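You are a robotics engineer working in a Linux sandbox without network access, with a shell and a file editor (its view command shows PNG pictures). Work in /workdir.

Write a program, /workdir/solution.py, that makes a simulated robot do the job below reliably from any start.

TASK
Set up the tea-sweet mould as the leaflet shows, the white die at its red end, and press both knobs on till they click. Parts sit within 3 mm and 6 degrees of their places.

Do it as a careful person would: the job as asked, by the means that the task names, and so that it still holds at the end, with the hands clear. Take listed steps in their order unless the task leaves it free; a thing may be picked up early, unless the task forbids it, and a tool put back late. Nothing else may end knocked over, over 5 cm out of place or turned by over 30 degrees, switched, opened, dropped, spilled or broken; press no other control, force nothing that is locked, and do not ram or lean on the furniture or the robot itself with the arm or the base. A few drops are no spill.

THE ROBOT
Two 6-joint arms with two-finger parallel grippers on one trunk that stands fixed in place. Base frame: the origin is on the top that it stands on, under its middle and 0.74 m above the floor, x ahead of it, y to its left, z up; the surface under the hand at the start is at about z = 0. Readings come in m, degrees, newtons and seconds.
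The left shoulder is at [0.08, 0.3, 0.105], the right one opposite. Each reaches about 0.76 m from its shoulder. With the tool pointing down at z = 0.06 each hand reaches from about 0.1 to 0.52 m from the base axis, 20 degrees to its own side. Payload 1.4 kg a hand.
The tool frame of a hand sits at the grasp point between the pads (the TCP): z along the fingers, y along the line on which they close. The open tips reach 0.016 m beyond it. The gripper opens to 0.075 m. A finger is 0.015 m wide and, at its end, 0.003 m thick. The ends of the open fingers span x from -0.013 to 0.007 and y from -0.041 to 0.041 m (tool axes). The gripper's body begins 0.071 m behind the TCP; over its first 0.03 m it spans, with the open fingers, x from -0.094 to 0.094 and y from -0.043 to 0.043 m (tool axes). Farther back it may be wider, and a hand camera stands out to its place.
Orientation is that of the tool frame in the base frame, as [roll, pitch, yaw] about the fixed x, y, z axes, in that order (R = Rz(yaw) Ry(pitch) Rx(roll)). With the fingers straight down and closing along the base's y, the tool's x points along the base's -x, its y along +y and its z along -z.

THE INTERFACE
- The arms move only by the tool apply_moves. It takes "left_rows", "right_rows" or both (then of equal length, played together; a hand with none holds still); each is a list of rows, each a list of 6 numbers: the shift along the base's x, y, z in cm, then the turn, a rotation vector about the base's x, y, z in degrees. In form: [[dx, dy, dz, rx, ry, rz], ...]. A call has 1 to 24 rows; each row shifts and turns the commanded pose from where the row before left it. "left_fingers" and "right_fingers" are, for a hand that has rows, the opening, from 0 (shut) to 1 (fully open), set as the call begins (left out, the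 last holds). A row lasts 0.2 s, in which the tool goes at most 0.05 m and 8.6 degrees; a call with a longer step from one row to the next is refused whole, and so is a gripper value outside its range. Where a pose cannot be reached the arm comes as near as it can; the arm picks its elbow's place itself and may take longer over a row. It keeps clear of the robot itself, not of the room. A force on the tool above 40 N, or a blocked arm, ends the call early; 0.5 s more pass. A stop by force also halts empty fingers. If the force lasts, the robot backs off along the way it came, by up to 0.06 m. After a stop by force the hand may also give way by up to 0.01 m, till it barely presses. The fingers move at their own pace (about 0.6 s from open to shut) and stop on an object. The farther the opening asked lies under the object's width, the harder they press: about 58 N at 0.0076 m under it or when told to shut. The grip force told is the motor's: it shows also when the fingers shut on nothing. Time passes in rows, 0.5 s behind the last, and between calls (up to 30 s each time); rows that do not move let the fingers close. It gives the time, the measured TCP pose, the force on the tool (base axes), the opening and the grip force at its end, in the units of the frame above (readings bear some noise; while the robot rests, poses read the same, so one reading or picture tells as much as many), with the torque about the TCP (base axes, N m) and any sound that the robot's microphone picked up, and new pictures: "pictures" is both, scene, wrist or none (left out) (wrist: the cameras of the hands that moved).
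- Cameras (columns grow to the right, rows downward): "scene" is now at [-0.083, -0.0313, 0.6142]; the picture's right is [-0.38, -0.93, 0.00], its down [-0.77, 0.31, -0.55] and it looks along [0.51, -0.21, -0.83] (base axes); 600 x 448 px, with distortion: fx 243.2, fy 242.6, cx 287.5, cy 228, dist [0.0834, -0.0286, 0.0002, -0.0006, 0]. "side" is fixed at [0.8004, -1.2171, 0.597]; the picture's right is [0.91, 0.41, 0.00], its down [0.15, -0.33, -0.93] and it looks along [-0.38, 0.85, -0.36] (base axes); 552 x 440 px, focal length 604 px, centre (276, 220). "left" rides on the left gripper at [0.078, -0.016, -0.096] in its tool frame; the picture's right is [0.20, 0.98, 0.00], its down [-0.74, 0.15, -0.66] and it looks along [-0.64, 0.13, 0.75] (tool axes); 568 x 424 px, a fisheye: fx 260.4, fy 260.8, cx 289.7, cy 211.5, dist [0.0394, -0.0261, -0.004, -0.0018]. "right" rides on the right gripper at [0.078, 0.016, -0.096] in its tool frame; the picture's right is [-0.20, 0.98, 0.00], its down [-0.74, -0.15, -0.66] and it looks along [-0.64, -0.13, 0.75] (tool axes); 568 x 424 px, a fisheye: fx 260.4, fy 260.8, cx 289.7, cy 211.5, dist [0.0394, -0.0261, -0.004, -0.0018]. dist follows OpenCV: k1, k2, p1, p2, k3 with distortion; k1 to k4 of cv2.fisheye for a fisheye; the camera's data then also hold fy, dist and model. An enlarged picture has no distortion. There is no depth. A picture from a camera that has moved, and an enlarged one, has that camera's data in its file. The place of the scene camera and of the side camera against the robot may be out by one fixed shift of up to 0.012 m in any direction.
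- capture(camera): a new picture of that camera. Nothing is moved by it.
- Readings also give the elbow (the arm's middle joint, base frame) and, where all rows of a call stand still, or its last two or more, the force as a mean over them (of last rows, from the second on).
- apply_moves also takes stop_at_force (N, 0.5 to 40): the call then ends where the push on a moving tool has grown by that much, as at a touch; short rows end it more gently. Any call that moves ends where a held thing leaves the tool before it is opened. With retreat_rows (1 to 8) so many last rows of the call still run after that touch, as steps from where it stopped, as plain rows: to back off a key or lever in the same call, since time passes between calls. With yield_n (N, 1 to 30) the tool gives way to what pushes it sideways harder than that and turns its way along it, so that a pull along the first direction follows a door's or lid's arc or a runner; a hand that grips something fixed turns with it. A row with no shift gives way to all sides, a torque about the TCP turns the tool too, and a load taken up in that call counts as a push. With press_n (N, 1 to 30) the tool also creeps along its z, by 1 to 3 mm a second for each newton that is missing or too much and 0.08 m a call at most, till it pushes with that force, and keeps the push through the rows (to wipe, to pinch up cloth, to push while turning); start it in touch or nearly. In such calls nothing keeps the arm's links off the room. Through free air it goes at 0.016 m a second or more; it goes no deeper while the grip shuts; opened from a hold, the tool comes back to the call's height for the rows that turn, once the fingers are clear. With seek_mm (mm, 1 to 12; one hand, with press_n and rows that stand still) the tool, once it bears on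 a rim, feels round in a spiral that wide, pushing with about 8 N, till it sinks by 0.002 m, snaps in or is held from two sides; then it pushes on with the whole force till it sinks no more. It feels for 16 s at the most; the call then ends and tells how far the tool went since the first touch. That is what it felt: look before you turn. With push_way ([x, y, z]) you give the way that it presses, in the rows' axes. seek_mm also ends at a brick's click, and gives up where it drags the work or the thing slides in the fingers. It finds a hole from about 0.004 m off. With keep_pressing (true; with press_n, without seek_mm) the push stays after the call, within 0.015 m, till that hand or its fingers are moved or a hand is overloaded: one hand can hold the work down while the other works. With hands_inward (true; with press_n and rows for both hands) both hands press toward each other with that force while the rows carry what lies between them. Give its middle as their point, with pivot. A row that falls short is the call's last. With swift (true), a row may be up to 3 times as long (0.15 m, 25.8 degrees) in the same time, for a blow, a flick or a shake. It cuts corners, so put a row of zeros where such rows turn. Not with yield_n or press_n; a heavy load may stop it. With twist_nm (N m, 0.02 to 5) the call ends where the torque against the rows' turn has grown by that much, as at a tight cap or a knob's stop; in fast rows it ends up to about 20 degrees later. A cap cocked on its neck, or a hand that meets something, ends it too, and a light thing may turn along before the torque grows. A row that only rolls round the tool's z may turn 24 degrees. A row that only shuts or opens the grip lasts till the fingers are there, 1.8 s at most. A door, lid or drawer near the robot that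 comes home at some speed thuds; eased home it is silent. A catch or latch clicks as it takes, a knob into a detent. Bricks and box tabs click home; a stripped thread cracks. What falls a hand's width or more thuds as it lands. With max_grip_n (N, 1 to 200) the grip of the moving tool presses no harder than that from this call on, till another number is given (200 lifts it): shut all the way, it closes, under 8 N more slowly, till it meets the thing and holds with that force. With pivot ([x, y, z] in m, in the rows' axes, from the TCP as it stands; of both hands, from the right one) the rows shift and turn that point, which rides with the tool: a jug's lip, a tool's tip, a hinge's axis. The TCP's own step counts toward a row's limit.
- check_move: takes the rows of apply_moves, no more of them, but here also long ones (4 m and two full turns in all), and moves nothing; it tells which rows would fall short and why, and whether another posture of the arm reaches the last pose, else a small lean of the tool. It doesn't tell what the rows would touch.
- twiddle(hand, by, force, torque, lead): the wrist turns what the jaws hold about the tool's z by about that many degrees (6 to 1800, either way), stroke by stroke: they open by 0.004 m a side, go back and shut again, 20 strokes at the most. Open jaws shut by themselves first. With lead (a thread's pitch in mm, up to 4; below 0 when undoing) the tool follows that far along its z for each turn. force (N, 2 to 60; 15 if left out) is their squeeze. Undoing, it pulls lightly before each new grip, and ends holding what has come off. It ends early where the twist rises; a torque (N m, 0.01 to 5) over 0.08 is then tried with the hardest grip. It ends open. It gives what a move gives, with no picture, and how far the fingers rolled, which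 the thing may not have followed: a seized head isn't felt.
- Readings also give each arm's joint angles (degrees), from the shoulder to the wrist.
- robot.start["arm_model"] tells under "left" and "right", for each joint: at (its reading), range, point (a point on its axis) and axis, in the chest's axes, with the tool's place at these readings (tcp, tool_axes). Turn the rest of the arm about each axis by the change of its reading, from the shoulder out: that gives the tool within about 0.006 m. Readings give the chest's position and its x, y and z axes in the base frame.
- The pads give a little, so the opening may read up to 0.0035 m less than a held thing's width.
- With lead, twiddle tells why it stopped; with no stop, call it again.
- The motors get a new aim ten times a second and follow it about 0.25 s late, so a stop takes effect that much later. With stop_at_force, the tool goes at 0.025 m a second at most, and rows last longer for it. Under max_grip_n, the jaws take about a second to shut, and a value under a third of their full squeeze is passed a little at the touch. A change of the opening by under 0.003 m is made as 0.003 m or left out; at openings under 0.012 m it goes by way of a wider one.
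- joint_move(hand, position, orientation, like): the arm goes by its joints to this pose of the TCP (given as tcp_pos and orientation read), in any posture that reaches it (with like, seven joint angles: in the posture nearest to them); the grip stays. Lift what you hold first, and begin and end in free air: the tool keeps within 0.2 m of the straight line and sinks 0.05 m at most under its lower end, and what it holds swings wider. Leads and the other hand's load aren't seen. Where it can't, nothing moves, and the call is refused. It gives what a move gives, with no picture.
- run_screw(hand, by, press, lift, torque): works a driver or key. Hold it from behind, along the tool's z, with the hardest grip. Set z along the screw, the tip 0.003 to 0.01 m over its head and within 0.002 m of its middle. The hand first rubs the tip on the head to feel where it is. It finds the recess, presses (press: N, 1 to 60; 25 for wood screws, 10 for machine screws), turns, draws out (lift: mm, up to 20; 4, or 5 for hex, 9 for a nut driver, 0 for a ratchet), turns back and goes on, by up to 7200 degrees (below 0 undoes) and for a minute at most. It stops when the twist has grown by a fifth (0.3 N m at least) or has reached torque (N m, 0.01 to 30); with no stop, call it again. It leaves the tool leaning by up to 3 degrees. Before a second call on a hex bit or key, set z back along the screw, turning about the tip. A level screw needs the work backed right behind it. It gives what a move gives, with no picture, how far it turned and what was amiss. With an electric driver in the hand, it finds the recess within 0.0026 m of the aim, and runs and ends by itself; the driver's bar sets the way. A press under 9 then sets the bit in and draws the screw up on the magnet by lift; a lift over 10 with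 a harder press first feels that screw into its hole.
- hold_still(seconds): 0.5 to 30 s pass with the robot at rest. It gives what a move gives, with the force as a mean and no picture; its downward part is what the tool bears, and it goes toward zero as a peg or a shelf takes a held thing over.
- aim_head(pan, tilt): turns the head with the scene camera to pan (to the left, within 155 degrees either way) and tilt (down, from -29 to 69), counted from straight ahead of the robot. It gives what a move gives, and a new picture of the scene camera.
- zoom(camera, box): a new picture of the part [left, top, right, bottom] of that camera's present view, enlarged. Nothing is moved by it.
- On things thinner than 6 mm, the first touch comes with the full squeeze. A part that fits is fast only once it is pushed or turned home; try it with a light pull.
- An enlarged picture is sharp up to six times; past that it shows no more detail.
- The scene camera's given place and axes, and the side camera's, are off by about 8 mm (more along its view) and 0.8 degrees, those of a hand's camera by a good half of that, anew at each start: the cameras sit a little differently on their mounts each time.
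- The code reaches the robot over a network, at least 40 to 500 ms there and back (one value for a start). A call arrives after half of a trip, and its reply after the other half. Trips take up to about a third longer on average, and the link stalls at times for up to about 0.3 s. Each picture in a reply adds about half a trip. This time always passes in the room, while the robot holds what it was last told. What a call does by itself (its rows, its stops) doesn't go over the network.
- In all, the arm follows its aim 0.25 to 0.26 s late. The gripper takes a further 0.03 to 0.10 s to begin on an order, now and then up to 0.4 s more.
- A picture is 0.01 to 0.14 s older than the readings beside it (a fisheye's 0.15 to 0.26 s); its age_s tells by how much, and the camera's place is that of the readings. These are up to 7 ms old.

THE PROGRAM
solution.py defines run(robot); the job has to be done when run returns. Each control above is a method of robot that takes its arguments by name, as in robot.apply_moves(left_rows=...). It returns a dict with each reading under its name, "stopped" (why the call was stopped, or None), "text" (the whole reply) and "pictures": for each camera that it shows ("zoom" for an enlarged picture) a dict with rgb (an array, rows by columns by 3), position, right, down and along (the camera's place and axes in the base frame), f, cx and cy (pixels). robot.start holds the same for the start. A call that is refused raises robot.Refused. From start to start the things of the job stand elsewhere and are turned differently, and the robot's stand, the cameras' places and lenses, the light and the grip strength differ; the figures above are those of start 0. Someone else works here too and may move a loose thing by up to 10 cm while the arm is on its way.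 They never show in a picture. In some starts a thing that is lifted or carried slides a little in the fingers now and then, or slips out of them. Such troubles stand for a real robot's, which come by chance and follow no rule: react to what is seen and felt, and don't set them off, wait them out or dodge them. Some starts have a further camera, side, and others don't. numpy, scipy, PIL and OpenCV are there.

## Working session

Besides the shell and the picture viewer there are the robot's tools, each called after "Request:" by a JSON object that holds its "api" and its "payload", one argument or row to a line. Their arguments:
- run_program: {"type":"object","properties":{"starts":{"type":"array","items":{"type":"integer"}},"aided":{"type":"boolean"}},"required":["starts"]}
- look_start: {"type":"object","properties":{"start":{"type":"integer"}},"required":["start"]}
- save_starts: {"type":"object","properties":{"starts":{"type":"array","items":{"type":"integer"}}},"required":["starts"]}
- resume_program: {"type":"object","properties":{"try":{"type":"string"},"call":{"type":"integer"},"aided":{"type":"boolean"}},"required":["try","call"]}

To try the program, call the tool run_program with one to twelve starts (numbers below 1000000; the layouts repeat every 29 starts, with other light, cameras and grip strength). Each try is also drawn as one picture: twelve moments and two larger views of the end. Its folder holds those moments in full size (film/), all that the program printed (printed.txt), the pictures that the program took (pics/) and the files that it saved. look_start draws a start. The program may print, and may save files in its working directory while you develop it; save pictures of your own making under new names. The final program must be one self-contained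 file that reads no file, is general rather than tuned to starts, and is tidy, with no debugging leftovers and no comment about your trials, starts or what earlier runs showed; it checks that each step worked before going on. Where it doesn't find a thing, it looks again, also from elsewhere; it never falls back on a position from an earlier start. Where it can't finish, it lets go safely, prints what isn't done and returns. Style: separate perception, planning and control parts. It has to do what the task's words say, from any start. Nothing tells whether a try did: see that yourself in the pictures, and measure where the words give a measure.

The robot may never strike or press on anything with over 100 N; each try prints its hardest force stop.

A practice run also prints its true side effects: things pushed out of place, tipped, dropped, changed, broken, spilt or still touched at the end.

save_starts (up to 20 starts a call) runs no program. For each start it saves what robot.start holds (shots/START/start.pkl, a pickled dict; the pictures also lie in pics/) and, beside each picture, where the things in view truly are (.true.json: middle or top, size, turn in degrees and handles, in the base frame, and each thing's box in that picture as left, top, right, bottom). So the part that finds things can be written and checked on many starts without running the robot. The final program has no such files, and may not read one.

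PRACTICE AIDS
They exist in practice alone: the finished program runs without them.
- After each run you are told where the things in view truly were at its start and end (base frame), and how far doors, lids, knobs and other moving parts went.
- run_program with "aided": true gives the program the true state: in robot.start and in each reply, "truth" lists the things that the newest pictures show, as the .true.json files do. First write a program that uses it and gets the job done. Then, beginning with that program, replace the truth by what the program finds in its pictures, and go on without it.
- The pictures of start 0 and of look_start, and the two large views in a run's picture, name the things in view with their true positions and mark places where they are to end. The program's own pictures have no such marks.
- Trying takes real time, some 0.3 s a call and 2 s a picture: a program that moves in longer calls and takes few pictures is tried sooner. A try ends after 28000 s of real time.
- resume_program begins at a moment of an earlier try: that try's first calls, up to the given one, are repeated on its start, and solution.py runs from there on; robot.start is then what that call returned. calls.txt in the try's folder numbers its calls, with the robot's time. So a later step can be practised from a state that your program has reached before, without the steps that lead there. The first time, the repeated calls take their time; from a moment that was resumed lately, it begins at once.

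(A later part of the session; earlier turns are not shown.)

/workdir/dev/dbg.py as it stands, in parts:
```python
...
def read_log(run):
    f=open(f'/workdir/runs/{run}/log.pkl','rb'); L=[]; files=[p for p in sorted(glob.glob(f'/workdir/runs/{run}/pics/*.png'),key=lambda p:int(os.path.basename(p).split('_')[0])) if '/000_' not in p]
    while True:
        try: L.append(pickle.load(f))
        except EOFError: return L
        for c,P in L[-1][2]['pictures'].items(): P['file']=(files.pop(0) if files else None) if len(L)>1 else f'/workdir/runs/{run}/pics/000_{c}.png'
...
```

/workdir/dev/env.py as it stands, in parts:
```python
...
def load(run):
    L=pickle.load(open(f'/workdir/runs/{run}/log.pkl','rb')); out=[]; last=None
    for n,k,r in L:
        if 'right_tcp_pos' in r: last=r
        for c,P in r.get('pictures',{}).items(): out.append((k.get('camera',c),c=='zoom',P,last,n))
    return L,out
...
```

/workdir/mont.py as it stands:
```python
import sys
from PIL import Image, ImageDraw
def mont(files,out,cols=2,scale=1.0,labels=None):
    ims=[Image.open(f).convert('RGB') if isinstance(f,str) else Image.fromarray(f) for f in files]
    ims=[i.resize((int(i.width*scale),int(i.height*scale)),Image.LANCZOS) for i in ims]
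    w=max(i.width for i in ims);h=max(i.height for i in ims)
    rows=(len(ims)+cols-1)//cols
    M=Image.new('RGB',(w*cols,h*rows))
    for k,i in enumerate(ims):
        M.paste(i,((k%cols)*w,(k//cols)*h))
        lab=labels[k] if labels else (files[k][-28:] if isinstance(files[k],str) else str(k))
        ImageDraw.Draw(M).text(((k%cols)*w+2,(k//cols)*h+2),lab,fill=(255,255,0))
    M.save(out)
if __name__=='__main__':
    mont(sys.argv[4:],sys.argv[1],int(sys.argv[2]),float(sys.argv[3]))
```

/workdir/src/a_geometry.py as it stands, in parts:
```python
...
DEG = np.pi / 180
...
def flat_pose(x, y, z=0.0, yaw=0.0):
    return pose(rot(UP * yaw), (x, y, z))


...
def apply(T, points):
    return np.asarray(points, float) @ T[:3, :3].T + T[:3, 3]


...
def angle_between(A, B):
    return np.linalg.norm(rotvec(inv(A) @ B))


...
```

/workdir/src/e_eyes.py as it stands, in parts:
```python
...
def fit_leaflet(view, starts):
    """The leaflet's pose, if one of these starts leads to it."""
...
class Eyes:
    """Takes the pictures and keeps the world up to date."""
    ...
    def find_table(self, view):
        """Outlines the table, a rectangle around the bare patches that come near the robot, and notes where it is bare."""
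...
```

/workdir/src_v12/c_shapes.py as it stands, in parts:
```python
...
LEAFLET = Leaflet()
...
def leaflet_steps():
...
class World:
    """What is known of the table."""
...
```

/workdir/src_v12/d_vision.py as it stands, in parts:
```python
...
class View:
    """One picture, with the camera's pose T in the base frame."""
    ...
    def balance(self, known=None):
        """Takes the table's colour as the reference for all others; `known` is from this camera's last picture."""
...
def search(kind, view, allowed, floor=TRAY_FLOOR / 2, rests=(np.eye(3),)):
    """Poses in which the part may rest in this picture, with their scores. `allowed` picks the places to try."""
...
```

Request:
{"api": "run_program", "payload": {
  "starts": [381,352,265],
  "aided": true
}}

```text
start 381: the program ran to its end; ended at 336 s after 148 calls; force stops 0; side effects: none; picture: runs/046_start381/film.png
truly, at the start (base frame, m): sweet mould base middle [0.369, -0.166, 0.038], turned -45.0 degrees; rest stick middle [0.814, -0.297, 0.011], turned -153.0 degrees; rest stick middle [0.629, -0.346, 0.018], turned 45.0 degrees; white flower die middle [0.203, 0.034, 0.027], turned -44.0 degrees; yellow flower die middle [0.114, 0.033, 0.027], turned -44.0 degrees; green flower die middle [0.312, 0.098, 0.02], turned -143.0 degrees; pink flower die middle [0.16, -0.011, 0.027], turned -44.0 degrees; blue flower die middle [0.237, 0.102, 0.027], turned -11.0 degrees; black flower die middle [0.157, 0.078, 0.027], turned -44.0 degrees; six-hole board middle [0.479, -0.086, 0.01], turned -41.0 degrees; wooden knob middle [0.43, -0.376, 0.013], turned -143.0 degrees; wooden knob middle [0.539, -0.363, 0.02], turned -19.0 degrees; fittings tray middle [0.622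, -0.354, 0.006], turned -45.0 degrees; tea-sweet mould leaflet middle [0.581, 0.066, 0.133], turned -45.0 degrees; die tray middle [0.18, 0.056, 0.006], turned -44.0 degrees
truly, at the end (base frame, m): sweet mould base middle [0.369, -0.166, 0.038], turned -45.0 degrees; rest stick middle [0.463, -0.263, 0.033], turned -45.0 degrees; rest stick middle [0.274, -0.07, 0.033], turned 134.0 degrees; white flower die middle [0.203, 0.034, 0.027], turned -44.0 degrees; yellow flower die middle [0.114, 0.033, 0.027], turned -44.0 degrees; green flower die middle [0.312, 0.098, 0.02], turned -143.0 degrees; pink flower die middle [0.16, -0.011, 0.027], turned -44.0 degrees; blue flower die middle [0.237, 0.102, 0.027], turned -11.0 degrees; black flower die middle [0.157, 0.078, 0.027], turned -44.0 degrees; six-hole board middle [0.479, -0.086, 0.01], turned -41.0 degrees; wooden knob middle [0.43, -0.376, 0.013], turned -143.0 degrees; wooden knob middle [0.539, -0.363, 0.02], turned -19.0 degrees
Trouble: the mould and its leaflet are not in sight
TRUTH stick 2.1, stick 0.7, six-hole 143.0, knob 127.5, knob 116.5, white 155.9, yellow 261.2, green 253.2, pink 281.1, blue 359.1, black 428.1
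Not done: white die, yellow die, green die, pink die, blue die, black die, six-hole board, knob at the red end, knob at the plain end

start 352: the program ran to its end; ended at 385 s after 170 calls; force stops 0; side effects: none; picture: runs/046_start352/film.png
truly, at the start (base frame, m): sweet mould base middle [0.369, -0.166, 0.038], turned -45.0 degrees; rest stick middle [0.814, -0.297, 0.011], turned -153.0 degrees; rest stick middle [0.629, -0.346, 0.018], turned 45.0 degrees; white flower die middle [0.203, 0.034, 0.027], turned -44.0 degrees; yellow flower die middle [0.114, 0.033, 0.027], turned -44.0 degrees; green flower die middle [0.312, 0.098, 0.02], turned -143.0 degrees; pink flower die middle [0.16, -0.011, 0.027], turned -44.0 degrees; blue flower die middle [0.237, 0.102, 0.027], turned -11.0 degrees; black flower die middle [0.157, 0.078, 0.027], turned -44.0 degrees; six-hole board middle [0.479, -0.086, 0.01], turned -41.0 degrees; wooden knob middle [0.43, -0.376, 0.013], turned -143.0 degrees; wooden knob middle [0.539, -0.363, 0.02], turned -19.0 degrees; fittings tray middle [0.622, -0.354, 0.006], turned -45.0 degrees; tea-sweet mould leaflet middle [0.588, 0.066, 0.133], turned -46.0 degrees; die tray middle [0.18, 0.056, 0.006], turned -44.0 degrees
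truly, at the end (base frame, m): sweet mould base middle [0.369, -0.166, 0.038], turned -45.0 degrees; rest stick middle [0.464, -0.263, 0.033], turned -45.0 degrees; rest stick middle [0.274, -0.071, 0.033], turned 135.0 degrees; white flower die middle [0.203, 0.034, 0.027], turned -44.0 degrees; yellow flower die middle [0.114, 0.033, 0.027], turned -44.0 degrees; green flower die middle [0.312, 0.098, 0.02], turned -143.0 degrees; pink flower die middle [0.16, -0.011, 0.027], turned -44.0 degrees; blue flower die middle [0.237, 0.102, 0.027], turned -11.0 degrees; black flower die middle [0.157, 0.078, 0.027], turned -44.0 degrees; six-hole board middle [0.479, -0.086, 0.01], turned -41.0 degrees; wooden knob middle [0.43, -0.376, 0.013], turned -143.0 degrees; wooden knob middle [0.539, -0.363, 0.02], turned -19.0 degrees
Trouble: the stick is not where it was
Trouble: the stick is not where it was
TRUTH stick 1.6, stick 0.6, six-hole 143.0, knob 127.5, knob 116.5, white 155.9, yellow 261.2, green 253.2, pink 281.1, blue 359.1, black 428.1
Not done: white die, yellow die, green die, pink die, blue die, black die, six-hole board, knob at the red end, knob at the plain end

start 265: the program ran to its end; ended at 709 s after 329 calls; force stops 0; side effects: none; picture: runs/046_start265/film.png
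truly, at the start (base frame, m): sweet mould base middle [0.369, -0.166, 0.038], turned -45.0 degrees; rest stick middle [0.814, -0.297, 0.011], turned -153.0 degrees; rest stick middle [0.629, -0.346, 0.018], turned 45.0 degrees; white flower die middle [0.203, 0.034, 0.027], turned -44.0 degrees; yellow flower die middle [0.114, 0.033, 0.027], turned -44.0 degrees; green flower die middle [0.312, 0.098, 0.02], turned -143.0 degrees; pink flower die middle [0.16, -0.011, 0.027], turned -44.0 degrees; blue flower die middle [0.237, 0.102, 0.027], turned -11.0 degrees; black flower die middle [0.157, 0.078, 0.027], turned -44.0 degrees; six-hole board middle [0.479, -0.086, 0.01], turned -41.0 degrees; wooden knob middle [0.43, -0.376, 0.013], turned -143.0 degrees; wooden knob middle [0.539, -0.363, 0.02], turned -19.0 degrees; fittings tray middle [0.622, -0.354, 0.006], turned -45.0 degrees; tea-sweet mould leaflet middle [0.579, 0.073, 0.133], turned -45.0 degrees; die tray middle [0.18, 0.056, 0.006], turned -44.0 degrees
truly, at the end (base frame, m): sweet mould base middle [0.369, -0.166, 0.038], turned -45.0 degrees; rest stick middle [0.814, -0.297, 0.011], turned -153.0 degrees; rest stick middle [0.274, -0.07, 0.033], turned 134.0 degrees; white flower die middle [0.203, 0.034, 0.027], turned -44.0 degrees; yellow flower die middle [0.114, 0.033, 0.027], turned -44.0 degrees; green flower die middle [0.312, 0.098, 0.02], turned -143.0 degrees; pink flower die middle [0.16, -0.011, 0.027], turned -44.0 degrees; blue flower die middle [0.237, 0.102, 0.027], turned -11.0 degrees; black flower die middle [0.157, 0.078, 0.027], turned -44.0 degrees; six-hole board middle [0.474, -0.096, 0.01], turned -36.0 degrees; wooden knob middle [0.43, -0.376, 0.013],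 turned -143.0 degrees; wooden knob middle [0.539, -0.363, 0.02], turned -19.0 degrees
Trouble: no hand can take the stick
Trouble: no hand can take the stick
Trouble: no hand can take the stick
Trouble: no hand can take the stick
Trouble: no stick is to be found
Trouble: no hand can take the stick
Trouble: no hand can take the stick
Trouble: no hand can take the stick
TRUTH stick 352.0, stick 0.7, six-hole 133.6, knob 127.5, knob 116.5, white 155.9, yellow 261.2, green 253.2, pink 281.1, blue 359.1, black 428.1
Not done: rest stick at the plain end, white die, yellow die, green die, pink die, blue die, black die, six-hole board, knob at the red end, knob at the plain end
```

```bash
cd /workdir; ls runs/046_start265 runs/046_start265/dbg | head -30 | tr '\n' ' '; for r in 381 352; do echo "== $r"; grep -v "settle\|lowered\|calibration\|centre\|slide\|onward" runs/046_start$r/dbg/log.txt 2>/dev/null | cut -c1-190 | head -70; done
```

```text
runs/046_start265: calls.txt dbg dbg.txt film film.png log.pkl pics printed.txt solution.py state  runs/046_start265/dbg: 004_fixtures.jpg 007_calibration.jpg 009_calibration.jpg 011_calibration.jpg 014_calibration.jpg 017_calibration.jpg 019_calibration.jpg 023_register.jpg 025_mould_again.jpg 031_survey.jpg 034_calibration.jpg 037_calibration.jpg 040_calibration.jpg 043_calibration.jpg 046_calibration.jpg 049_calibration.jpg 050_follow.jpg == 381
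== 352
```

```bash
cd /workdir; for r in 381 352; do echo "== $r"; grep -v "settle\|lowered\|calibration\|centre\|slide\|onward\|^ \|Traceback\|finds [wygpbk]\|aim:\|load\|inspect" runs/046_start$r/dbg.txt | cut -c1-170 | head -75; done
```

```text
== 381
[4 4s] leaflet: [0.34, 0.44]
[6 8s] leaflet: [0.3, 0.44]
[8 12s] leaflet: [0.28, 0.45]
[8 12s] MISHAP: Mishap('the mould and its leaflet are not in sight')
[12 16s] leaflet: [0.33, 0.39]
[14 19s] leaflet: [0.29, 0.45]
[16 23s] leaflet: [0.29, 0.77]
[16 23s] fixtures: 401 412 [1.3005049, 12.322713]
[30 58s] calibrated: 6 6 [-0.16 -0.19 -0.06 -2.04  0.1  -2.37] [ 2.32  4.04  6.83 -0.08 -0.13 -0.14] [ 372.15 -169.67] -45.69
[34 65s] register: 408 412 [ 0.67  1.85 18.57  0.1  -0.24 -0.42]
[36 65s] mould again: 579 585 [ 0.02 -0.07 -0.02 -0.05 -0.03 -0.01]
[36 65s] leaflet: [0.77]
[36 65s] mast: 56 60 0.74 [ 1.21 -1.92 -0.02]
[42 65s] finds stick: [(0.93, 817.0, -304.0, 11.0, 1), (0.77, 632.0, -353.0, 18.0, 1), (0.24, 423.0, -378.0, 11.0, 1)]
[42 65s] survey:
[60 119s] calibrated: 6 6 [ 0.06 -0.39  0.47 -0.5  -1.22  1.54] [-1.74  1.99  8.85  0.06 -0.08 -0.14] [ 372.13 -169.66] -45.69
[61 119s] leaflet: [0.63]
[61 119s] follow: [(0.15, 41), (0.64, 30)] [ 47.62 -26.31   0.     0.     0.     7.17]
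[61 119s] plan stick: right 4.99 [  3.84  47.1   63.39  44.55 117.73  44.63] tilt 38.0 0.0 [-51.16   0.    15.42] False None
[67 136s] leaflet: [0.74]
[67 136s] follow: [(0.74, 120), (0.74, 120)] [-2.52 -1.25  0.    0.    0.   -0.31]
[69 136s] look stick: 0.9 [ 632.5  -351.34   18.22] [0.69 1.65 0.27] 1.0
[69 136s] plan stick: right 4.4 [  4.03  47.36  62.86  44.92 117.83  44.84] tilt 38.0 0.0 [-51.16   0.    15.42] False None
[73 143s] look stick: 0.77 [ 633.07 -351.93   18.22] [ 0.58 -0.59 -0.  ] 1.0
[76 152s] grip: 14.7 56.6 [ 1.4 -0.2  2.7]
[91 180s] check stick: (142, 166) (707, 772) [ 1.13 -0.05 -0.55 -0.03  0.3  -0.3 ] [0.83]
[91 180s] checkpoint: 10
[92 180s] leaflet: [0.75]
[92 180s] follow: [(0.75, 120), (0.75, 120)] [-2.54 -1.28  0.    0.    0.   -0.31]
[95 192s] leaflet: [0.76]
[95 192s] follow: [(0.76, 120), (0.76, 120)] [-2.49 -1.27  0.    0.    0.   -0.3 ]
[96 192s] draw: 21.23 [ -1.51  72.6   44.49 -11.56  85.91  86.51] [-288. -252.    0.] [ 817.19 -304.25   10.91]
[100 218s] track stick: 0.67 [(0.66, 4)]
[101 218s] look stick: 0.68 [ 817.82 -300.66   10.9 ] [ 0.63  3.58 -0.01] 1.0
[112 264s] plan stick: right 3.42 [-23.31  48.7   57.87  60.09 102.81  40.24] tilt 20.0 0.0 [-48.42   0.    15.93] False None
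[115 271s] leaflet: [0.75]
[115 271s] follow: [(0.75, 120), (0.75, 120)] [-2.52 -1.27  0.    0.    0.   -0.31]
[117 271s] look stick: 0.83 [ 545.06 -550.73   11.05] [15.24  1.93  0.15] 1.0
[117 271s] plan stick: right 3.1 [-23.3   50.52  54.69  59.78 100.37  31.96] tilt 20.0 0.0 [-48.42   0.    15.93] False None
[123 285s] look stick: 0.81 [ 544.92 -551.75   11.12] [-0.14 -1.02  0.07] 1.0
[126 294s] grip: 15.0 57.0 [ 1.5  -0.    2.57]
[145 329s] check stick: (94, 136) (508, 530) [-0.93 -0.15 -0.31  0.19  0.35 -0.11] [0.77]
[145 329s] checkpoint: 9
== 352
[4 4s] leaflet: [0.82, 0.36]
[4 4s] fixtures: 405 412 [1.5090678, 16.118929]
[19 42s] calibrated: 6 6 [ 0.04 -0.12 -0.12 -2.04 -0.06 -2.15] [ 0.29 -4.03  1.69  0.21 -0.05  0.33] [ 372.72 -166.59] -45.32
[23 49s] register: 407 412 [ 1.16 -2.04  4.63  0.42 -0.24  0.12]
[25 49s] mould again: 580 586 [-0.03 -0.11  0.02 -0.08 -0.02 -0.  ]
[25 49s] leaflet: [0.82]
[25 49s] mast: 55 60 0.73 [ 0.47 -2.08 -0.04]
[31 49s] finds stick: [(0.96, 818.0, -297.0, 11.0, 1), (0.76, 633.0, -348.0, 18.0, 1), (0.47, 542.0, -363.0, 18.0, 1)]
[31 49s] survey:
[48 105s] calibrated: 6 6 [-0.21 -0.43  0.42 -0.35 -1.22  1.18] [ 1.5  -2.21  9.69  0.34 -0.42 -0.34] [ 372.71 -166.57] -45.32
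[49 105s] leaflet: [0.7]
[49 105s] follow: [(0.7, 41), (0.69, 41)] [2.27 1.26 0.   0.   0.   0.29]
[49 105s] plan stick: right 4.98 [  3.98  46.72  63.9   44.23 117.66  44.25] tilt 38.0 0.0 [-51.16   0.    15.42] False None
[55 122s] leaflet: [0.81]
[55 122s] follow: [(0.81, 120), (0.81, 120)] [-0.05 -0.02  0.    0.    0.    0.01]
[57 122s] look stick: 0.93 [ 634.07 -346.4    18.18] [0.78 1.37 0.26] 1.0
[57 122s] plan stick: right 4.4 [  4.16  47.12  63.12  44.81 117.84  44.65] tilt 38.0 0.0 [-51.16   0.    15.42] False None
[61 130s] look stick: 0.79 [ 634.44 -347.78   18.3 ] [ 0.37 -1.37  0.12] 1.0
[64 139s] grip: 14.9 57.1 [-0.51 -0.45  0.23]
[80 172s] check stick: (149, 174) (715, 772) [ 0.01  0.09 -1.03 -0.2  -0.34  0.05] [0.64]
[80 172s] checkpoint: 10
[81 172s] leaflet: [0.82]
[81 172s] follow: [(0.82, 120), (0.82, 120)] [-0.05 -0.02  0.    0.    0.    0.  ]
[84 183s] leaflet: [0.82]
[84 183s] follow: [(0.82, 120), (0.82, 120)] [0.01 0.   0.   0.   0.   0.01]
[85 183s] draw: 16.7 [  6.72  72.29  44.81 -11.69  93.85 -81.55] [-288. -264.    0.] [ 817.96 -297.2    10.95]
[89 208s] track stick: 0.67 [(0.81, 4)]
[90 208s] look stick: 0.89 [ 819.34 -295.38    8.55] [ 1.38  1.82 -2.4 ] 0.01
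[90 208s] MISHAP: Mishap('the stick is not where it was')
[95 219s] mould again: 610 630 [-1.04  0.52  0.02 -0.2  -0.01  0.05]
[95 219s] leaflet: [0.82]
[95 219s] mast: 56 60 0.75 [ 0.46 -2.07 -0.04]
[101 219s] survey:
[102 219s] leaflet: [0.82]
[102 219s] follow: [(0.82, 120), (0.82, 120)] [0.04 0.02 0.   0.   0.   0.  ]
[103 219s] leaflet: [0.82]
[103 219s] follow: [(0.82, 120), (0.82, 120)] [0.03 0.02 0.   0.   0.   0.  ]
[104 219s] draw: 15.86 [  1.12  71.36  48.03 -13.87  96.35  89.02] [-312. -252.    0.] [ 819.34 -295.38    8.55]
[108 235s] track stick: 0.6 [(0.71, 4)]
[109 235s] look stick: 0.74 [ 816.94 -295.67   11.11] [-2.4  -0.29  2.56] 1.0
[109 235s] MISHAP: Mishap('the stick is not where it was')
[114 246s] mould again: 608 630 [-1.04  0.53  0.02 -0.17 -0.    0.05]
[114 246s] leaflet: [0.82]
[114 246s] mast: 57 60 0.76 [ 0.47 -2.06 -0.04]
[120 246s] survey:
[121 246s] leaflet: [0.82]
[121 246s] follow: [(0.82, 120), (0.82, 120)] [0.01 0.   0.   0.   0.   0.  ]
[122 246s] leaflet: [0.82]
[122 246s] follow: [(0.82, 120), (0.82, 120)] [ 0.01 -0.01  0.    0.    0.    0.  ]
[123 246s] draw: 19.08 [ -1.18  71.96  45.57 -12.1   86.    86.43] [-288. -264.    0.] [ 816.94 -295.67   11.11]
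[128 280s] look stick: 0.71 [ 817.64 -295.6    10.67] [ 0.7   0.07 -0.45] 1.0
[139 326s] plan stick: right 3.41 [-24.55  48.87  57.62  59.84 102.42  38.66] tilt 20.0 0.0 [-48.42   0.    15.93] False None
[142 333s] leaflet: [0.82]
[142 333s] follow: [(0.81, 120), (0.81, 120)] [-0.03 -0.02  0.    0.    0.    0.01]
[144 333s] look stick: 0.79 [ 546.62 -559.04   11.01] [16.99  0.56  0.35] 1.0
[144 333s] plan stick: right 3.15 [-24.61  51.38  53.11  60.15  99.84  30.04] tilt 20.0 0.0 [-48.42   0.    15.93] False None
[149 343s] look stick: 0.75 [ 546.06 -559.75   11.18] [-0.57 -0.71  0.17] 1.0
[152 352s] grip: 14.9 57.0 [ 0.36  0.48 -1.32]
[166 377s] check stick: (110, 138) (495, 514) [ 0.01  0.48 -0.41 -0.32  0.05  0.85] [0.75]
[166 377s] checkpoint: 9
```

```bash
cd /workdir; grep -v "settle\|lowered\|calibration\|centre\|^ \|Traceback\|finds [wygpbk]\|aim:\|load\|inspect" runs/046_start265/dbg.txt | cut -c1-170 | head -64
```

```text
[4 4s] leaflet: [0.4, 0.46, 0.75, 0.17]
[4 4s] fixtures: 379 412 [1.3843424, 18.311975]
[19 42s] calibrated: 6 6 [ 0.08 -0.18 -0.12 -2.01 -0.13 -2.64] [ 2.77 -0.92 -5.37  0.1   0.59  0.19] [ 374.98 -166.03] -45.15
[23 49s] register: 405 412 [-0.25  0.8  14.32 -0.06  0.01  0.26]
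[25 49s] mould again: 579 586 [ 0.11 -0.01  0.01 -0.02 -0.02 -0.01]
[25 49s] leaflet: [0.76]
[25 49s] mast: 57 60 0.76 [ 2.32 -2.47 -0.02]
[31 49s] finds stick: [(0.95, 821.0, -295.0, 11.0, 1), (0.75, 636.0, -347.0, 18.0, 1), (0.48, 560.0, -367.0, 18.0, 1)]
[31 49s] survey:
[49 104s] calibrated: 6 6 [-0.23 -0.36  0.29 -0.49 -1.37  1.42] [ 0.46 -1.16 -2.9  -0.33 -0.27  0.09] [ 374.96 -166.03] -45.15
[50 104s] leaflet: [0.19]
[50 104s] leaflet: []
[50 104s] follow: [(0.09, 37)] [0. 0. 0. 0. 0. 0.]
[50 104s] plan stick: right 4.99 [  4.    46.95  63.77  44.12 117.68  44.62] tilt 38.0 0.0 [-51.16   0.    15.42] False None
[56 121s] leaflet: [0.17]
[56 121s] leaflet: [0.7, 0.33]
[56 121s] follow: [(0.06, 120), (0.7, 120)] [ 71.94 -44.07   0.     0.     0.    11.3 ]
[58 121s] look stick: 0.89 [ 637.33 -347.09   18.27] [ 0.94 -0.56  0.35] 1.0
[58 121s] plan stick: right 4.4 [  3.96  47.32  63.04  44.58 117.76  44.8 ] tilt 38.0 0.0 [-51.16   0.    15.42] False None
[62 130s] look stick: 0.75 [ 637.59 -349.85   18.18] [ 0.26 -2.76 -0.09] 1.0
[65 140s] grip: 14.8 56.8 [0.47 0.03 3.03]
[83 173s] check stick: (140, 174) (699, 769) [ 0.62  0.43 -0.56 -0.25  0.3  -0.36] [0.73]
[83 173s] checkpoint: 10
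[84 173s] leaflet: [0.7]
[84 173s] follow: [(0.7, 120), (0.7, 120)] [ 0.02 -0.03  0.    0.    0.    0.04]
[87 186s] leaflet: [0.76]
[87 186s] follow: [(0.75, 120), (0.75, 120)] [ 0.03 -0.07  0.    0.    0.    0.05]
[88 186s] slide: 0.07 [-24.  12.   0.] None
[88 186s]    onward: None
[88 186s] slide: 0.2 [-48.  24.   0.] 8.73
[88 186s]    onward: None
[88 186s] slide: 0.45 [-72.  36.   0.] 8.73
[88 186s]    onward: None
[88 186s] slide: 0.55 [-168. -300.    0.] None
[88 186s]    onward: None
[88 186s] slide: 0.57 [-192. -300.    0.] None
[88 186s]    onward: None
[88 186s] slide: 0.59 [-216. -288.    0.] None
[88 186s]    onward: None
[88 186s] slide: 0.61 [-240. -276.    0.] None
[88 186s]    onward: None
[88 186s] slide: 0.64 [-252. -252.    0.] None
[88 186s]    onward: None
[88 186s] slide: 0.66 [-288. -264.    0.] None
[88 186s]    onward: None
[88 186s] slide: 0.69 [-312. -252.    0.] None
[88 186s]    onward: None
[88 186s] MISHAP: Mishap('no hand can take the stick')
[90 186s] mould again: 604 630 [-0.26 -0.3  -0.03 -0.1  -0.04  0.02]
[90 186s] leaflet: [0.75]
[90 186s] mast: 55 60 0.73 [ 2.4  -2.48 -0.01]
[96 186s] finds stick: [(0.79, 821.0, -295.0, 11.0, 1), (0.38, 252.0, -12.0, 11.0, 1)]
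[96 186s] survey:
[97 186s] leaflet: [0.75]
[97 186s] follow: [(0.76, 120), (0.76, 120)] [-0.06 -0.02  0.    0.    0.   -0.01]
[98 186s] leaflet: [0.75]
[98 186s] follow: [(0.76, 120), (0.76, 120)] [-0.08 -0.04  0.    0.    0.   -0.01]
[99 186s] slide: 0.07 [-24.  12.   0.] 8.73
[99 186s]    onward: None
[99 186s] slide: 0.2 [-48.  24.   0.] 8.7
[99 186s]    onward: None
[99 186s] slide: 0.45 [-72.  36.   0.] 8.7
[99 186s]    onward: None
[99 186s] slide: 0.55 [-168. -300.    0.] None
```

```bash
cd /workdir; ls runs/046_start265/film; cat > /tmp/mv2.py <<'E'
exec(open('/workdir/dev/env.py').read())
for r in ('046_start265','046_start381','046_start352','015_start119','015_start125'):
    L=read_log(r); last=None; print(r)
    for i,(nm,k,rep) in enumerate(L):
        for t in rep.get('truth',[]):
            if 'leaflet' in t['name'] and (t['centre'],t['yaw'])!=last:
                last=(t['centre'],t['yaw']); print('  ',i,nm,rep.get('t'),last,rep.get('left_tcp_pos'),rep.get('right_tcp_pos'))
L=read_log('046_start265')
for i in range(30,38):
    nm,k,rep=L[i]; print(i,nm,len(k.get('left_rows',[])),rep.get('t'),rep.get('left_tcp_pos'),rep.get('left_contact_force'),rep.get('left_joint angles'),rep.get('heard'))
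E
python /tmp/mv2.py | cut -c1-220
```

```text
00_0s.png
01_42s.png
02_119s.png
03_185s.png
04_221s.png
05_330s.png
06_453s.png
07_563s.png
08_666s.png
09_680s.png
10_703s.png
11_709s.png
046_start265
   0 start 0.0 ([0.579, 0.073, 0.133], -45.0) [0.396, 0.2995, 0.1184] [0.3945, -0.2961, 0.1217]
   32 apply_moves 62.6 ([0.582, 0.002, 0.133], -33.0) [0.3369, 0.1945, 0.127] [0.1505, -0.5443, 0.149]
   269 apply_moves 607.7 ([0.581, -0.006, 0.133], -32.0) [0.3171, 0.2151, 0.1311] [0.1521, -0.5396, 0.1508]
046_start381
   0 start 0.0 ([0.581, 0.066, 0.133], -45.0) [0.3963, 0.301, 0.1132] [0.3944, -0.2961, 0.1215]
   43 apply_moves 77.0 ([0.585, 0.022, 0.133], -38.0) [0.3386, 0.2032, 0.1288] [0.1529, -0.5402, 0.1502]
046_start352
   0 start 0.0 ([0.588, 0.066, 0.133], -46.0) [0.3964, 0.3018, 0.1149] [0.3944, -0.2962, 0.1217]
015_start119
   0 start 0.0 ([0.597, 0.05, 0.133], -43.0) [0.3972, 0.2948, 0.1284] [0.3991, -0.2959, 0.1257]
   29 apply_moves 52.8 ([0.552, -0.039, 0.156], -33.0) [0.4756, 0.148, 0.1583] [0.1408, -0.5334, 0.1514]
   30 apply_moves 56.2 ([0.46, -0.15, 0.072], -45.0) [0.3267, -0.1424, 0.1678] [0.1409, -0.5335, 0.1515]
   70 apply_moves 142.2 ([0.516, -0.006, 0.042], -59.0) [0.1513, 0.5514, 0.1463] [0.2801, -0.1206, 0.1503]
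015_start125
   0 start 0.0 ([0.618, 0.011, 0.133], -46.0) [0.3961, 0.2948, 0.1134] [0.3961, -0.2955, 0.1199]
   215 apply_moves 494.1 ([0.616, 0.04, 0.133], -52.0) [0.1477, 0.5506, 0.1519] [0.4351, 0.1849, 0.1003]
   216 apply_moves 495.9 ([0.62, 0.037, 0.133], -52.0) [0.1477, 0.5506, 0.1519] [0.4343, 0.187, 0.0949]
   220 apply_moves 504.2 ([0.622, 0.037, 0.133], -52.0) [0.1477, 0.5506, 0.1519] [0.4322, 0.1889, 0.0582]
   223 apply_moves 507.2 ([0.623, 0.036, 0.133], -52.0) [0.1477, 0.5506, 0.1519] [0.433, 0.1875, 0.0631]
   224 apply_moves 511.6 ([0.623, 0.035, 0.133], -52.0) [0.1477, 0.5507, 0.1519] [0.4346, 0.1876, 0.0605]
   227 apply_moves 516.5 ([0.627, 0.034, 0.133], -53.0) [0.1477, 0.5507, 0.1519] [0.4326, 0.1882, 0.0364]
   228 apply_moves 519.8 ([0.628, 0.034, 0.133], -53.0) [0.1477, 0.5507, 0.1519] [0.4328, 0.1888, 0.0323]
30 zoom 0 None None None None None
31 zoom 0 None None None None None
32 apply_moves 24 62.6 [0.3369, 0.1945, 0.127] [5.8, -1.9, 2.8] [27.6, 6.7, 0.0, 96.7, 72.1, 90.2, -51.2] None
33 apply_moves 20 67.2 [0.33, -0.1222, 0.1663] [-1.6, 3.5, -0.5] [62.8, 33.4, 0.0, 56.0, 65.0, 92.0, -69.7] None
34 capture 0 None None None None None
35 apply_moves 24 72.9 [0.2497, -0.0415, 0.149] [2.7, -4.6, 1.6] [53.2, 12.3, 0.0, 87.9, 60.5, 85.3, 62.7] None
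36 apply_moves 5 74.5 [0.2488, -0.0411, 0.149] [1.2, -3.3, 1.9] [52.9, 11.7, 0.0, 88.8, 60.4, 85.0, 66.7] None
37 capture 0 None None None None None
```

View /workdir/runs/046_start265/film.png

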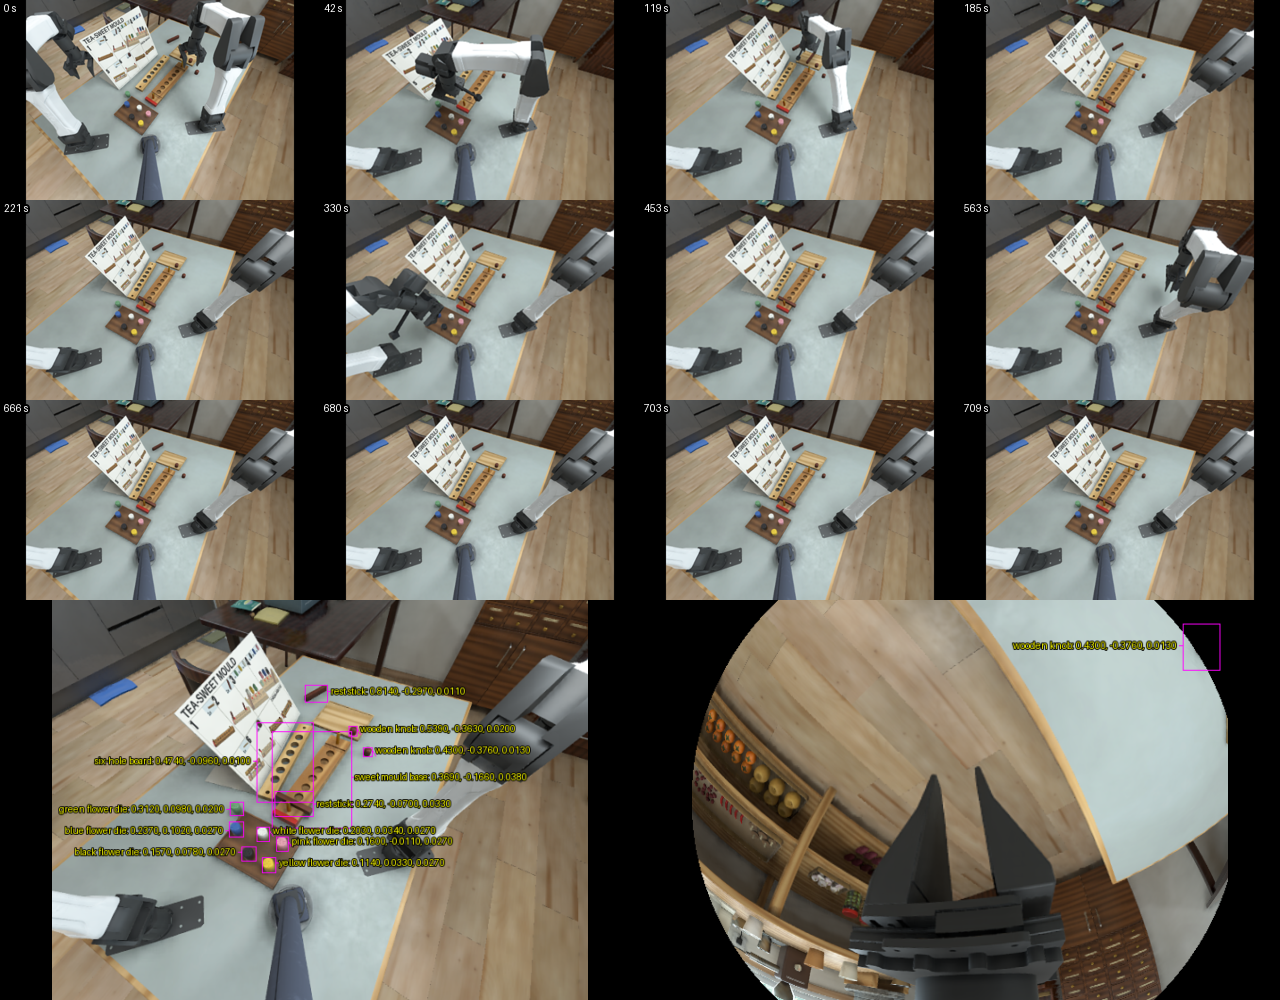

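```bash
cd /workdir; cat > dev/leaf.py <<'E'
"""How far the leaflet moved in tries, from the first head picture after aiming and the film's last frame: python dev/leaf.py 041 044"""
exec(open('/workdir/dev/env.py').read())
import json,os,io,contextlib
def meta(p): return {k:np.array(v) if isinstance(v,list) else v for k,v in json.load(open(p[:-3]+'json')).items()}
for n in sys.argv[1:]:
  out=[]
  for d in sorted(glob.glob(f'runs/{n}_*')):
    S=sorted([p for p in glob.glob(d+'/pics/*scene.png') if '/000_' not in p],key=lambda p:int(os.path.basename(p).split('_')[0]))
    film=sorted(glob.glob(d+'/film/*.png')); m=meta(S[-1]); first=[p for p in S if np.allclose(meta(p)['along'],m['along'],atol=2e-3)][0]
    a,b=cv2.imread(first),cv2.imread(film[-1])
    if a.shape!=b.shape: b=cv2.resize(b,a.shape[1::-1])
    Ts=[]
    with contextlib.redirect_stdout(io.StringIO()):
        for im in (a,b):
            v=View(dict(m,rgb=im[...,::-1].copy())); v.balance(); e=Eyes(None,World(leaflet_steps())); e.find_table(v)
            hits=[T for _,T in search(LEAFLET,v,e.on_table,0.)[:5]]
            T=fit_leaflet(v,Ts[:1]+hits); 
            if T is None: T=fit_leaflet(v,[H@flat_pose(x,0,0,y*DEG) for H in hits[:3] for x in(-.06,0,.06) for y in (-12,0,12)])
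            Ts.append(T)
            if T is None: break
    s=int(d.split('start')[1])
    if Ts[-1] is None: out.append(f'{s}(L{s%29}) ?'); continue
    c=[apply(T,(0,.0965,0)) for T in Ts]; mm=np.linalg.norm(c[1]-c[0])*1e3
    out.append(f'{s}(L{s%29}) {mm:.0f}mm'+(f'/{angle_between(*Ts)/DEG:.0f}deg <<' if mm>6 else ''))
  print(n,', '.join(out),flush=True)
E
timeout 570 python dev/leaf.py 046 044 041 038 037 2>&1 | tail -12
```

```text
046 265(L4) 115mm/15deg <<, 352(L4) 43mm/4deg <<, 381(L4) 42mm/11deg <<
044 358(L10) 15mm/1deg <<, 359(L11) 43mm/2deg <<, 360(L12) 4mm, 361(L13) 48mm/1deg <<, 362(L14) 47mm/1deg <<, 363(L15) 21mm/2deg <<, 364(L16) 33mm/3deg <<, 365(L17) 19mm/3deg <<, 367(L19) 25mm/3deg <<, 368(L20) 12mm/4deg <<, 374(L26) 49mm/4deg <<, 381(L4) 84mm/10deg <<
041 348(L0) 14mm/3deg <<, 349(L1) 43mm/2deg <<, 350(L2) 13mm/1deg <<, 351(L3) 41mm/5deg <<, 352(L4) 43mm/4deg <<, 353(L5) 52mm/3deg <<, 354(L6) 32mm/3deg <<, 355(L7) 41mm/2deg <<, 356(L8) 16mm/1deg <<, 357(L9) 43mm/4deg <<, 366(L18) 46mm/4deg <<, 369(L21) 46mm/4deg <<
038 321(L2) 9mm/1deg <<, 322(L3) 44mm/4deg <<, 323(L4) 79mm/8deg <<, 324(L5) 11mm/3deg <<, 325(L6) 8mm/3deg <<, 326(L7) 20mm/2deg <<, 328(L9) 37mm/5deg <<, 337(L18) 13mm/3deg <<, 340(L21) 46mm/4deg <<, 341(L22) 23mm/0deg <<, 342(L23) 14mm/3deg <<, 345(L26) 54mm/5deg <<
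037 300(L10) 47mm/1deg <<, 301(L11) 20mm/2deg <<, 303(L13) 16mm/2deg <<, 304(L14) 46mm/1deg <<, 305(L15) 14mm/1deg <<, 306(L16) 38mm/2deg <<, 310(L20) 22mm/2deg <<, 314(L24) 24mm/1deg <<, 315(L25) 20mm/1deg <<, 318(L28) 16mm/0deg <<, 319(L0) 6mm, 320(L1) 41mm/1deg <<
```

```bash
cd /workdir; ls runs/044_start359/film; python - <<'E'
import cv2,numpy as np,glob
f=sorted(glob.glob('runs/044_start359/film/*.png')); ims=[cv2.imread(p) for p in (f[0],f[-1],'runs/044_start359/pics/004_scene.png')]; print([i.shape for i in ims])
cv2.imwrite('v/m1.png',np.hstack([cv2.resize(i,(400,299)) for i in ims]))
E
```

```text
00_0s.png
01_40s.png
02_64s.png
03_104s.png
04_159s.png
05_233s.png
06_290s.png
07_404s.png
08_558s.png
09_731s.png
10_811s.png
11_940s.png
[(400, 640, 3), (400, 640, 3), (448, 600, 3)]
```

View /workdir/v/m1.png

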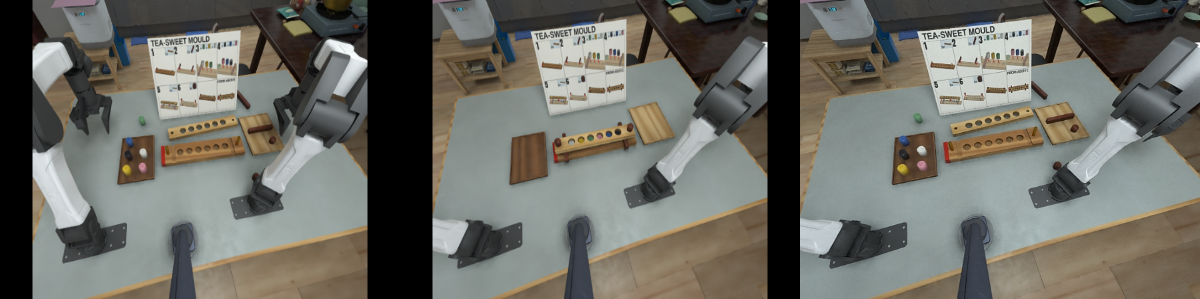

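```bash
cd /workdir; python - <<'E'
s=open('dev/leaf.py').read()
s=s.replace("if a.shape!=b.shape: b=cv2.resize(b,a.shape[1::-1])","k=min(640/a.shape[1],400/a.shape[0]); W,H=round(a.shape[1]*k),round(a.shape[0]*k); b=cv2.resize(b[(400-H)//2:(400-H)//2+H,(640-W)//2:(640-W)//2+W],a.shape[1::-1],interpolation=cv2.INTER_CUBIC)")
open('dev/leaf.py','w').write(s)
E
timeout 570 python dev/leaf.py 046 044 041 038 037 2>&1 | tail -12
```

```text
046 265(L4) 83mm/11deg <<, 352(L4) 0mm, 381(L4) 50mm/5deg <<
044 358(L10) 0mm, 359(L11) 9mm/0deg <<, 360(L12) 0mm, 361(L13) 0mm, 362(L14) 0mm, 363(L15) 1mm, 364(L16) 6mm/2deg <<, 365(L17) 15mm/1deg <<, 367(L19) 0mm, 368(L20) 0mm, 374(L26) 8mm/1deg <<, 381(L4) 52mm/6deg <<
041 348(L0) 0mm, 349(L1) 0mm, 350(L2) 0mm, 351(L3) 0mm, 352(L4) 0mm, 353(L5) 41mm/0deg <<, 354(L6) 35mm/1deg <<, 355(L7) 3mm, 356(L8) 0mm, 357(L9) 0mm, 366(L18) 0mm, 369(L21) 0mm
038 321(L2) 0mm, 322(L3) 0mm, 323(L4) 40mm/5deg <<, 324(L5) 0mm, 325(L6) 0mm, 326(L7) 0mm, 328(L9) 0mm, 337(L18) 44mm/8deg <<, 340(L21) 0mm, 341(L22) 0mm, 342(L23) 0mm, 345(L26) 13mm/2deg <<
037 300(L10) 1mm, 301(L11) 8mm/0deg <<, 303(L13) 0mm, 304(L14) 0mm, 305(L15) 0mm, 306(L16) 0mm, 310(L20) 0mm, 314(L24) 0mm, 315(L25) 0mm, 318(L28) 0mm, 319(L0) 0mm, 320(L1) 1mm
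```

```bash
cd /workdir; python - <<'E'
import cv2,numpy as np,glob
rows=[]
for r in ('041_start353','041_start354','044_start365'):
    f=sorted(glob.glob(f'runs/{r}/film/*.png')); ims=[]
    ref=cv2.imread(f[-1])
    for p in (f[1],f[2],f[3],f[5],f[8],f[-1]):
        im=cv2.imread(p); im=cv2.addWeighted(im,.6,ref,.4,0)[10:230,170:470]; im=cv2.resize(im,(200,147),interpolation=cv2.INTER_AREA); cv2.putText(im,r[-3:]+' '+p.split('_')[-1][:-4],(2,12),0,.4,(0,255,255)); ims.append(im)
    rows.append(np.hstack(ims))
cv2.imwrite('v/m1.png',np.vstack(rows))
E
cat > /tmp/mv2.py <<'E'
exec(open('/workdir/dev/env.py').read())
import os
for d in sorted(glob.glob('runs/*')):
    r=os.path.basename(d)
    if r<'016': continue
    try: L=read_log(r)
    except Exception: continue
    if not L or 'truth' not in L[0][2]: continue
    last=None; o=[]
    for i,(nm,k,rep) in enumerate(L):
        for t in rep.get('truth',[]):
            if 'leaflet' in t['name']:
                c=np.array(t['centre'])
                if last is not None and np.linalg.norm(c-last)>.002:
                    h='left' if 'left_rows' in k else 'right'
                    o.append((i,nm[:5],h[0],((c-last)*1e3).round()[:2].astype(int).tolist(),(np.array(rep.get(h+'_tcp_pos',[0]))*1e3).round().astype(int).tolist()))
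                last=c
    if o: print(r,'L%d'%(int(r.split('start')[1])%29),o[:3])
E
python /tmp/mv2.py | cut -c1-250
```

```text
016_start171 L26 [(30, 'apply', 'l', [2, -9], [224, 33, 121])]
020_start208 L5 [(108, 'apply', 'r', [7, 2], [450, -324, 55])]
024_start265 L4 [(33, 'apply', 'l', [5, -65], [338, 197, 127])]
033_start266 L5 [(119, 'apply', 'r', [15, 5], [448, -320, 46])]
035_start1041 L26 [(34, 'apply', 'l', [4, -14], [241, 49, 120])]
046_start265 L4 [(32, 'apply', 'l', [3, -71], [337, 194, 127]), (269, 'apply', 'l', [-1, -8], [317, 215, 131])]
046_start381 L4 [(43, 'apply', 'l', [4, -44], [339, 203, 129])]
```

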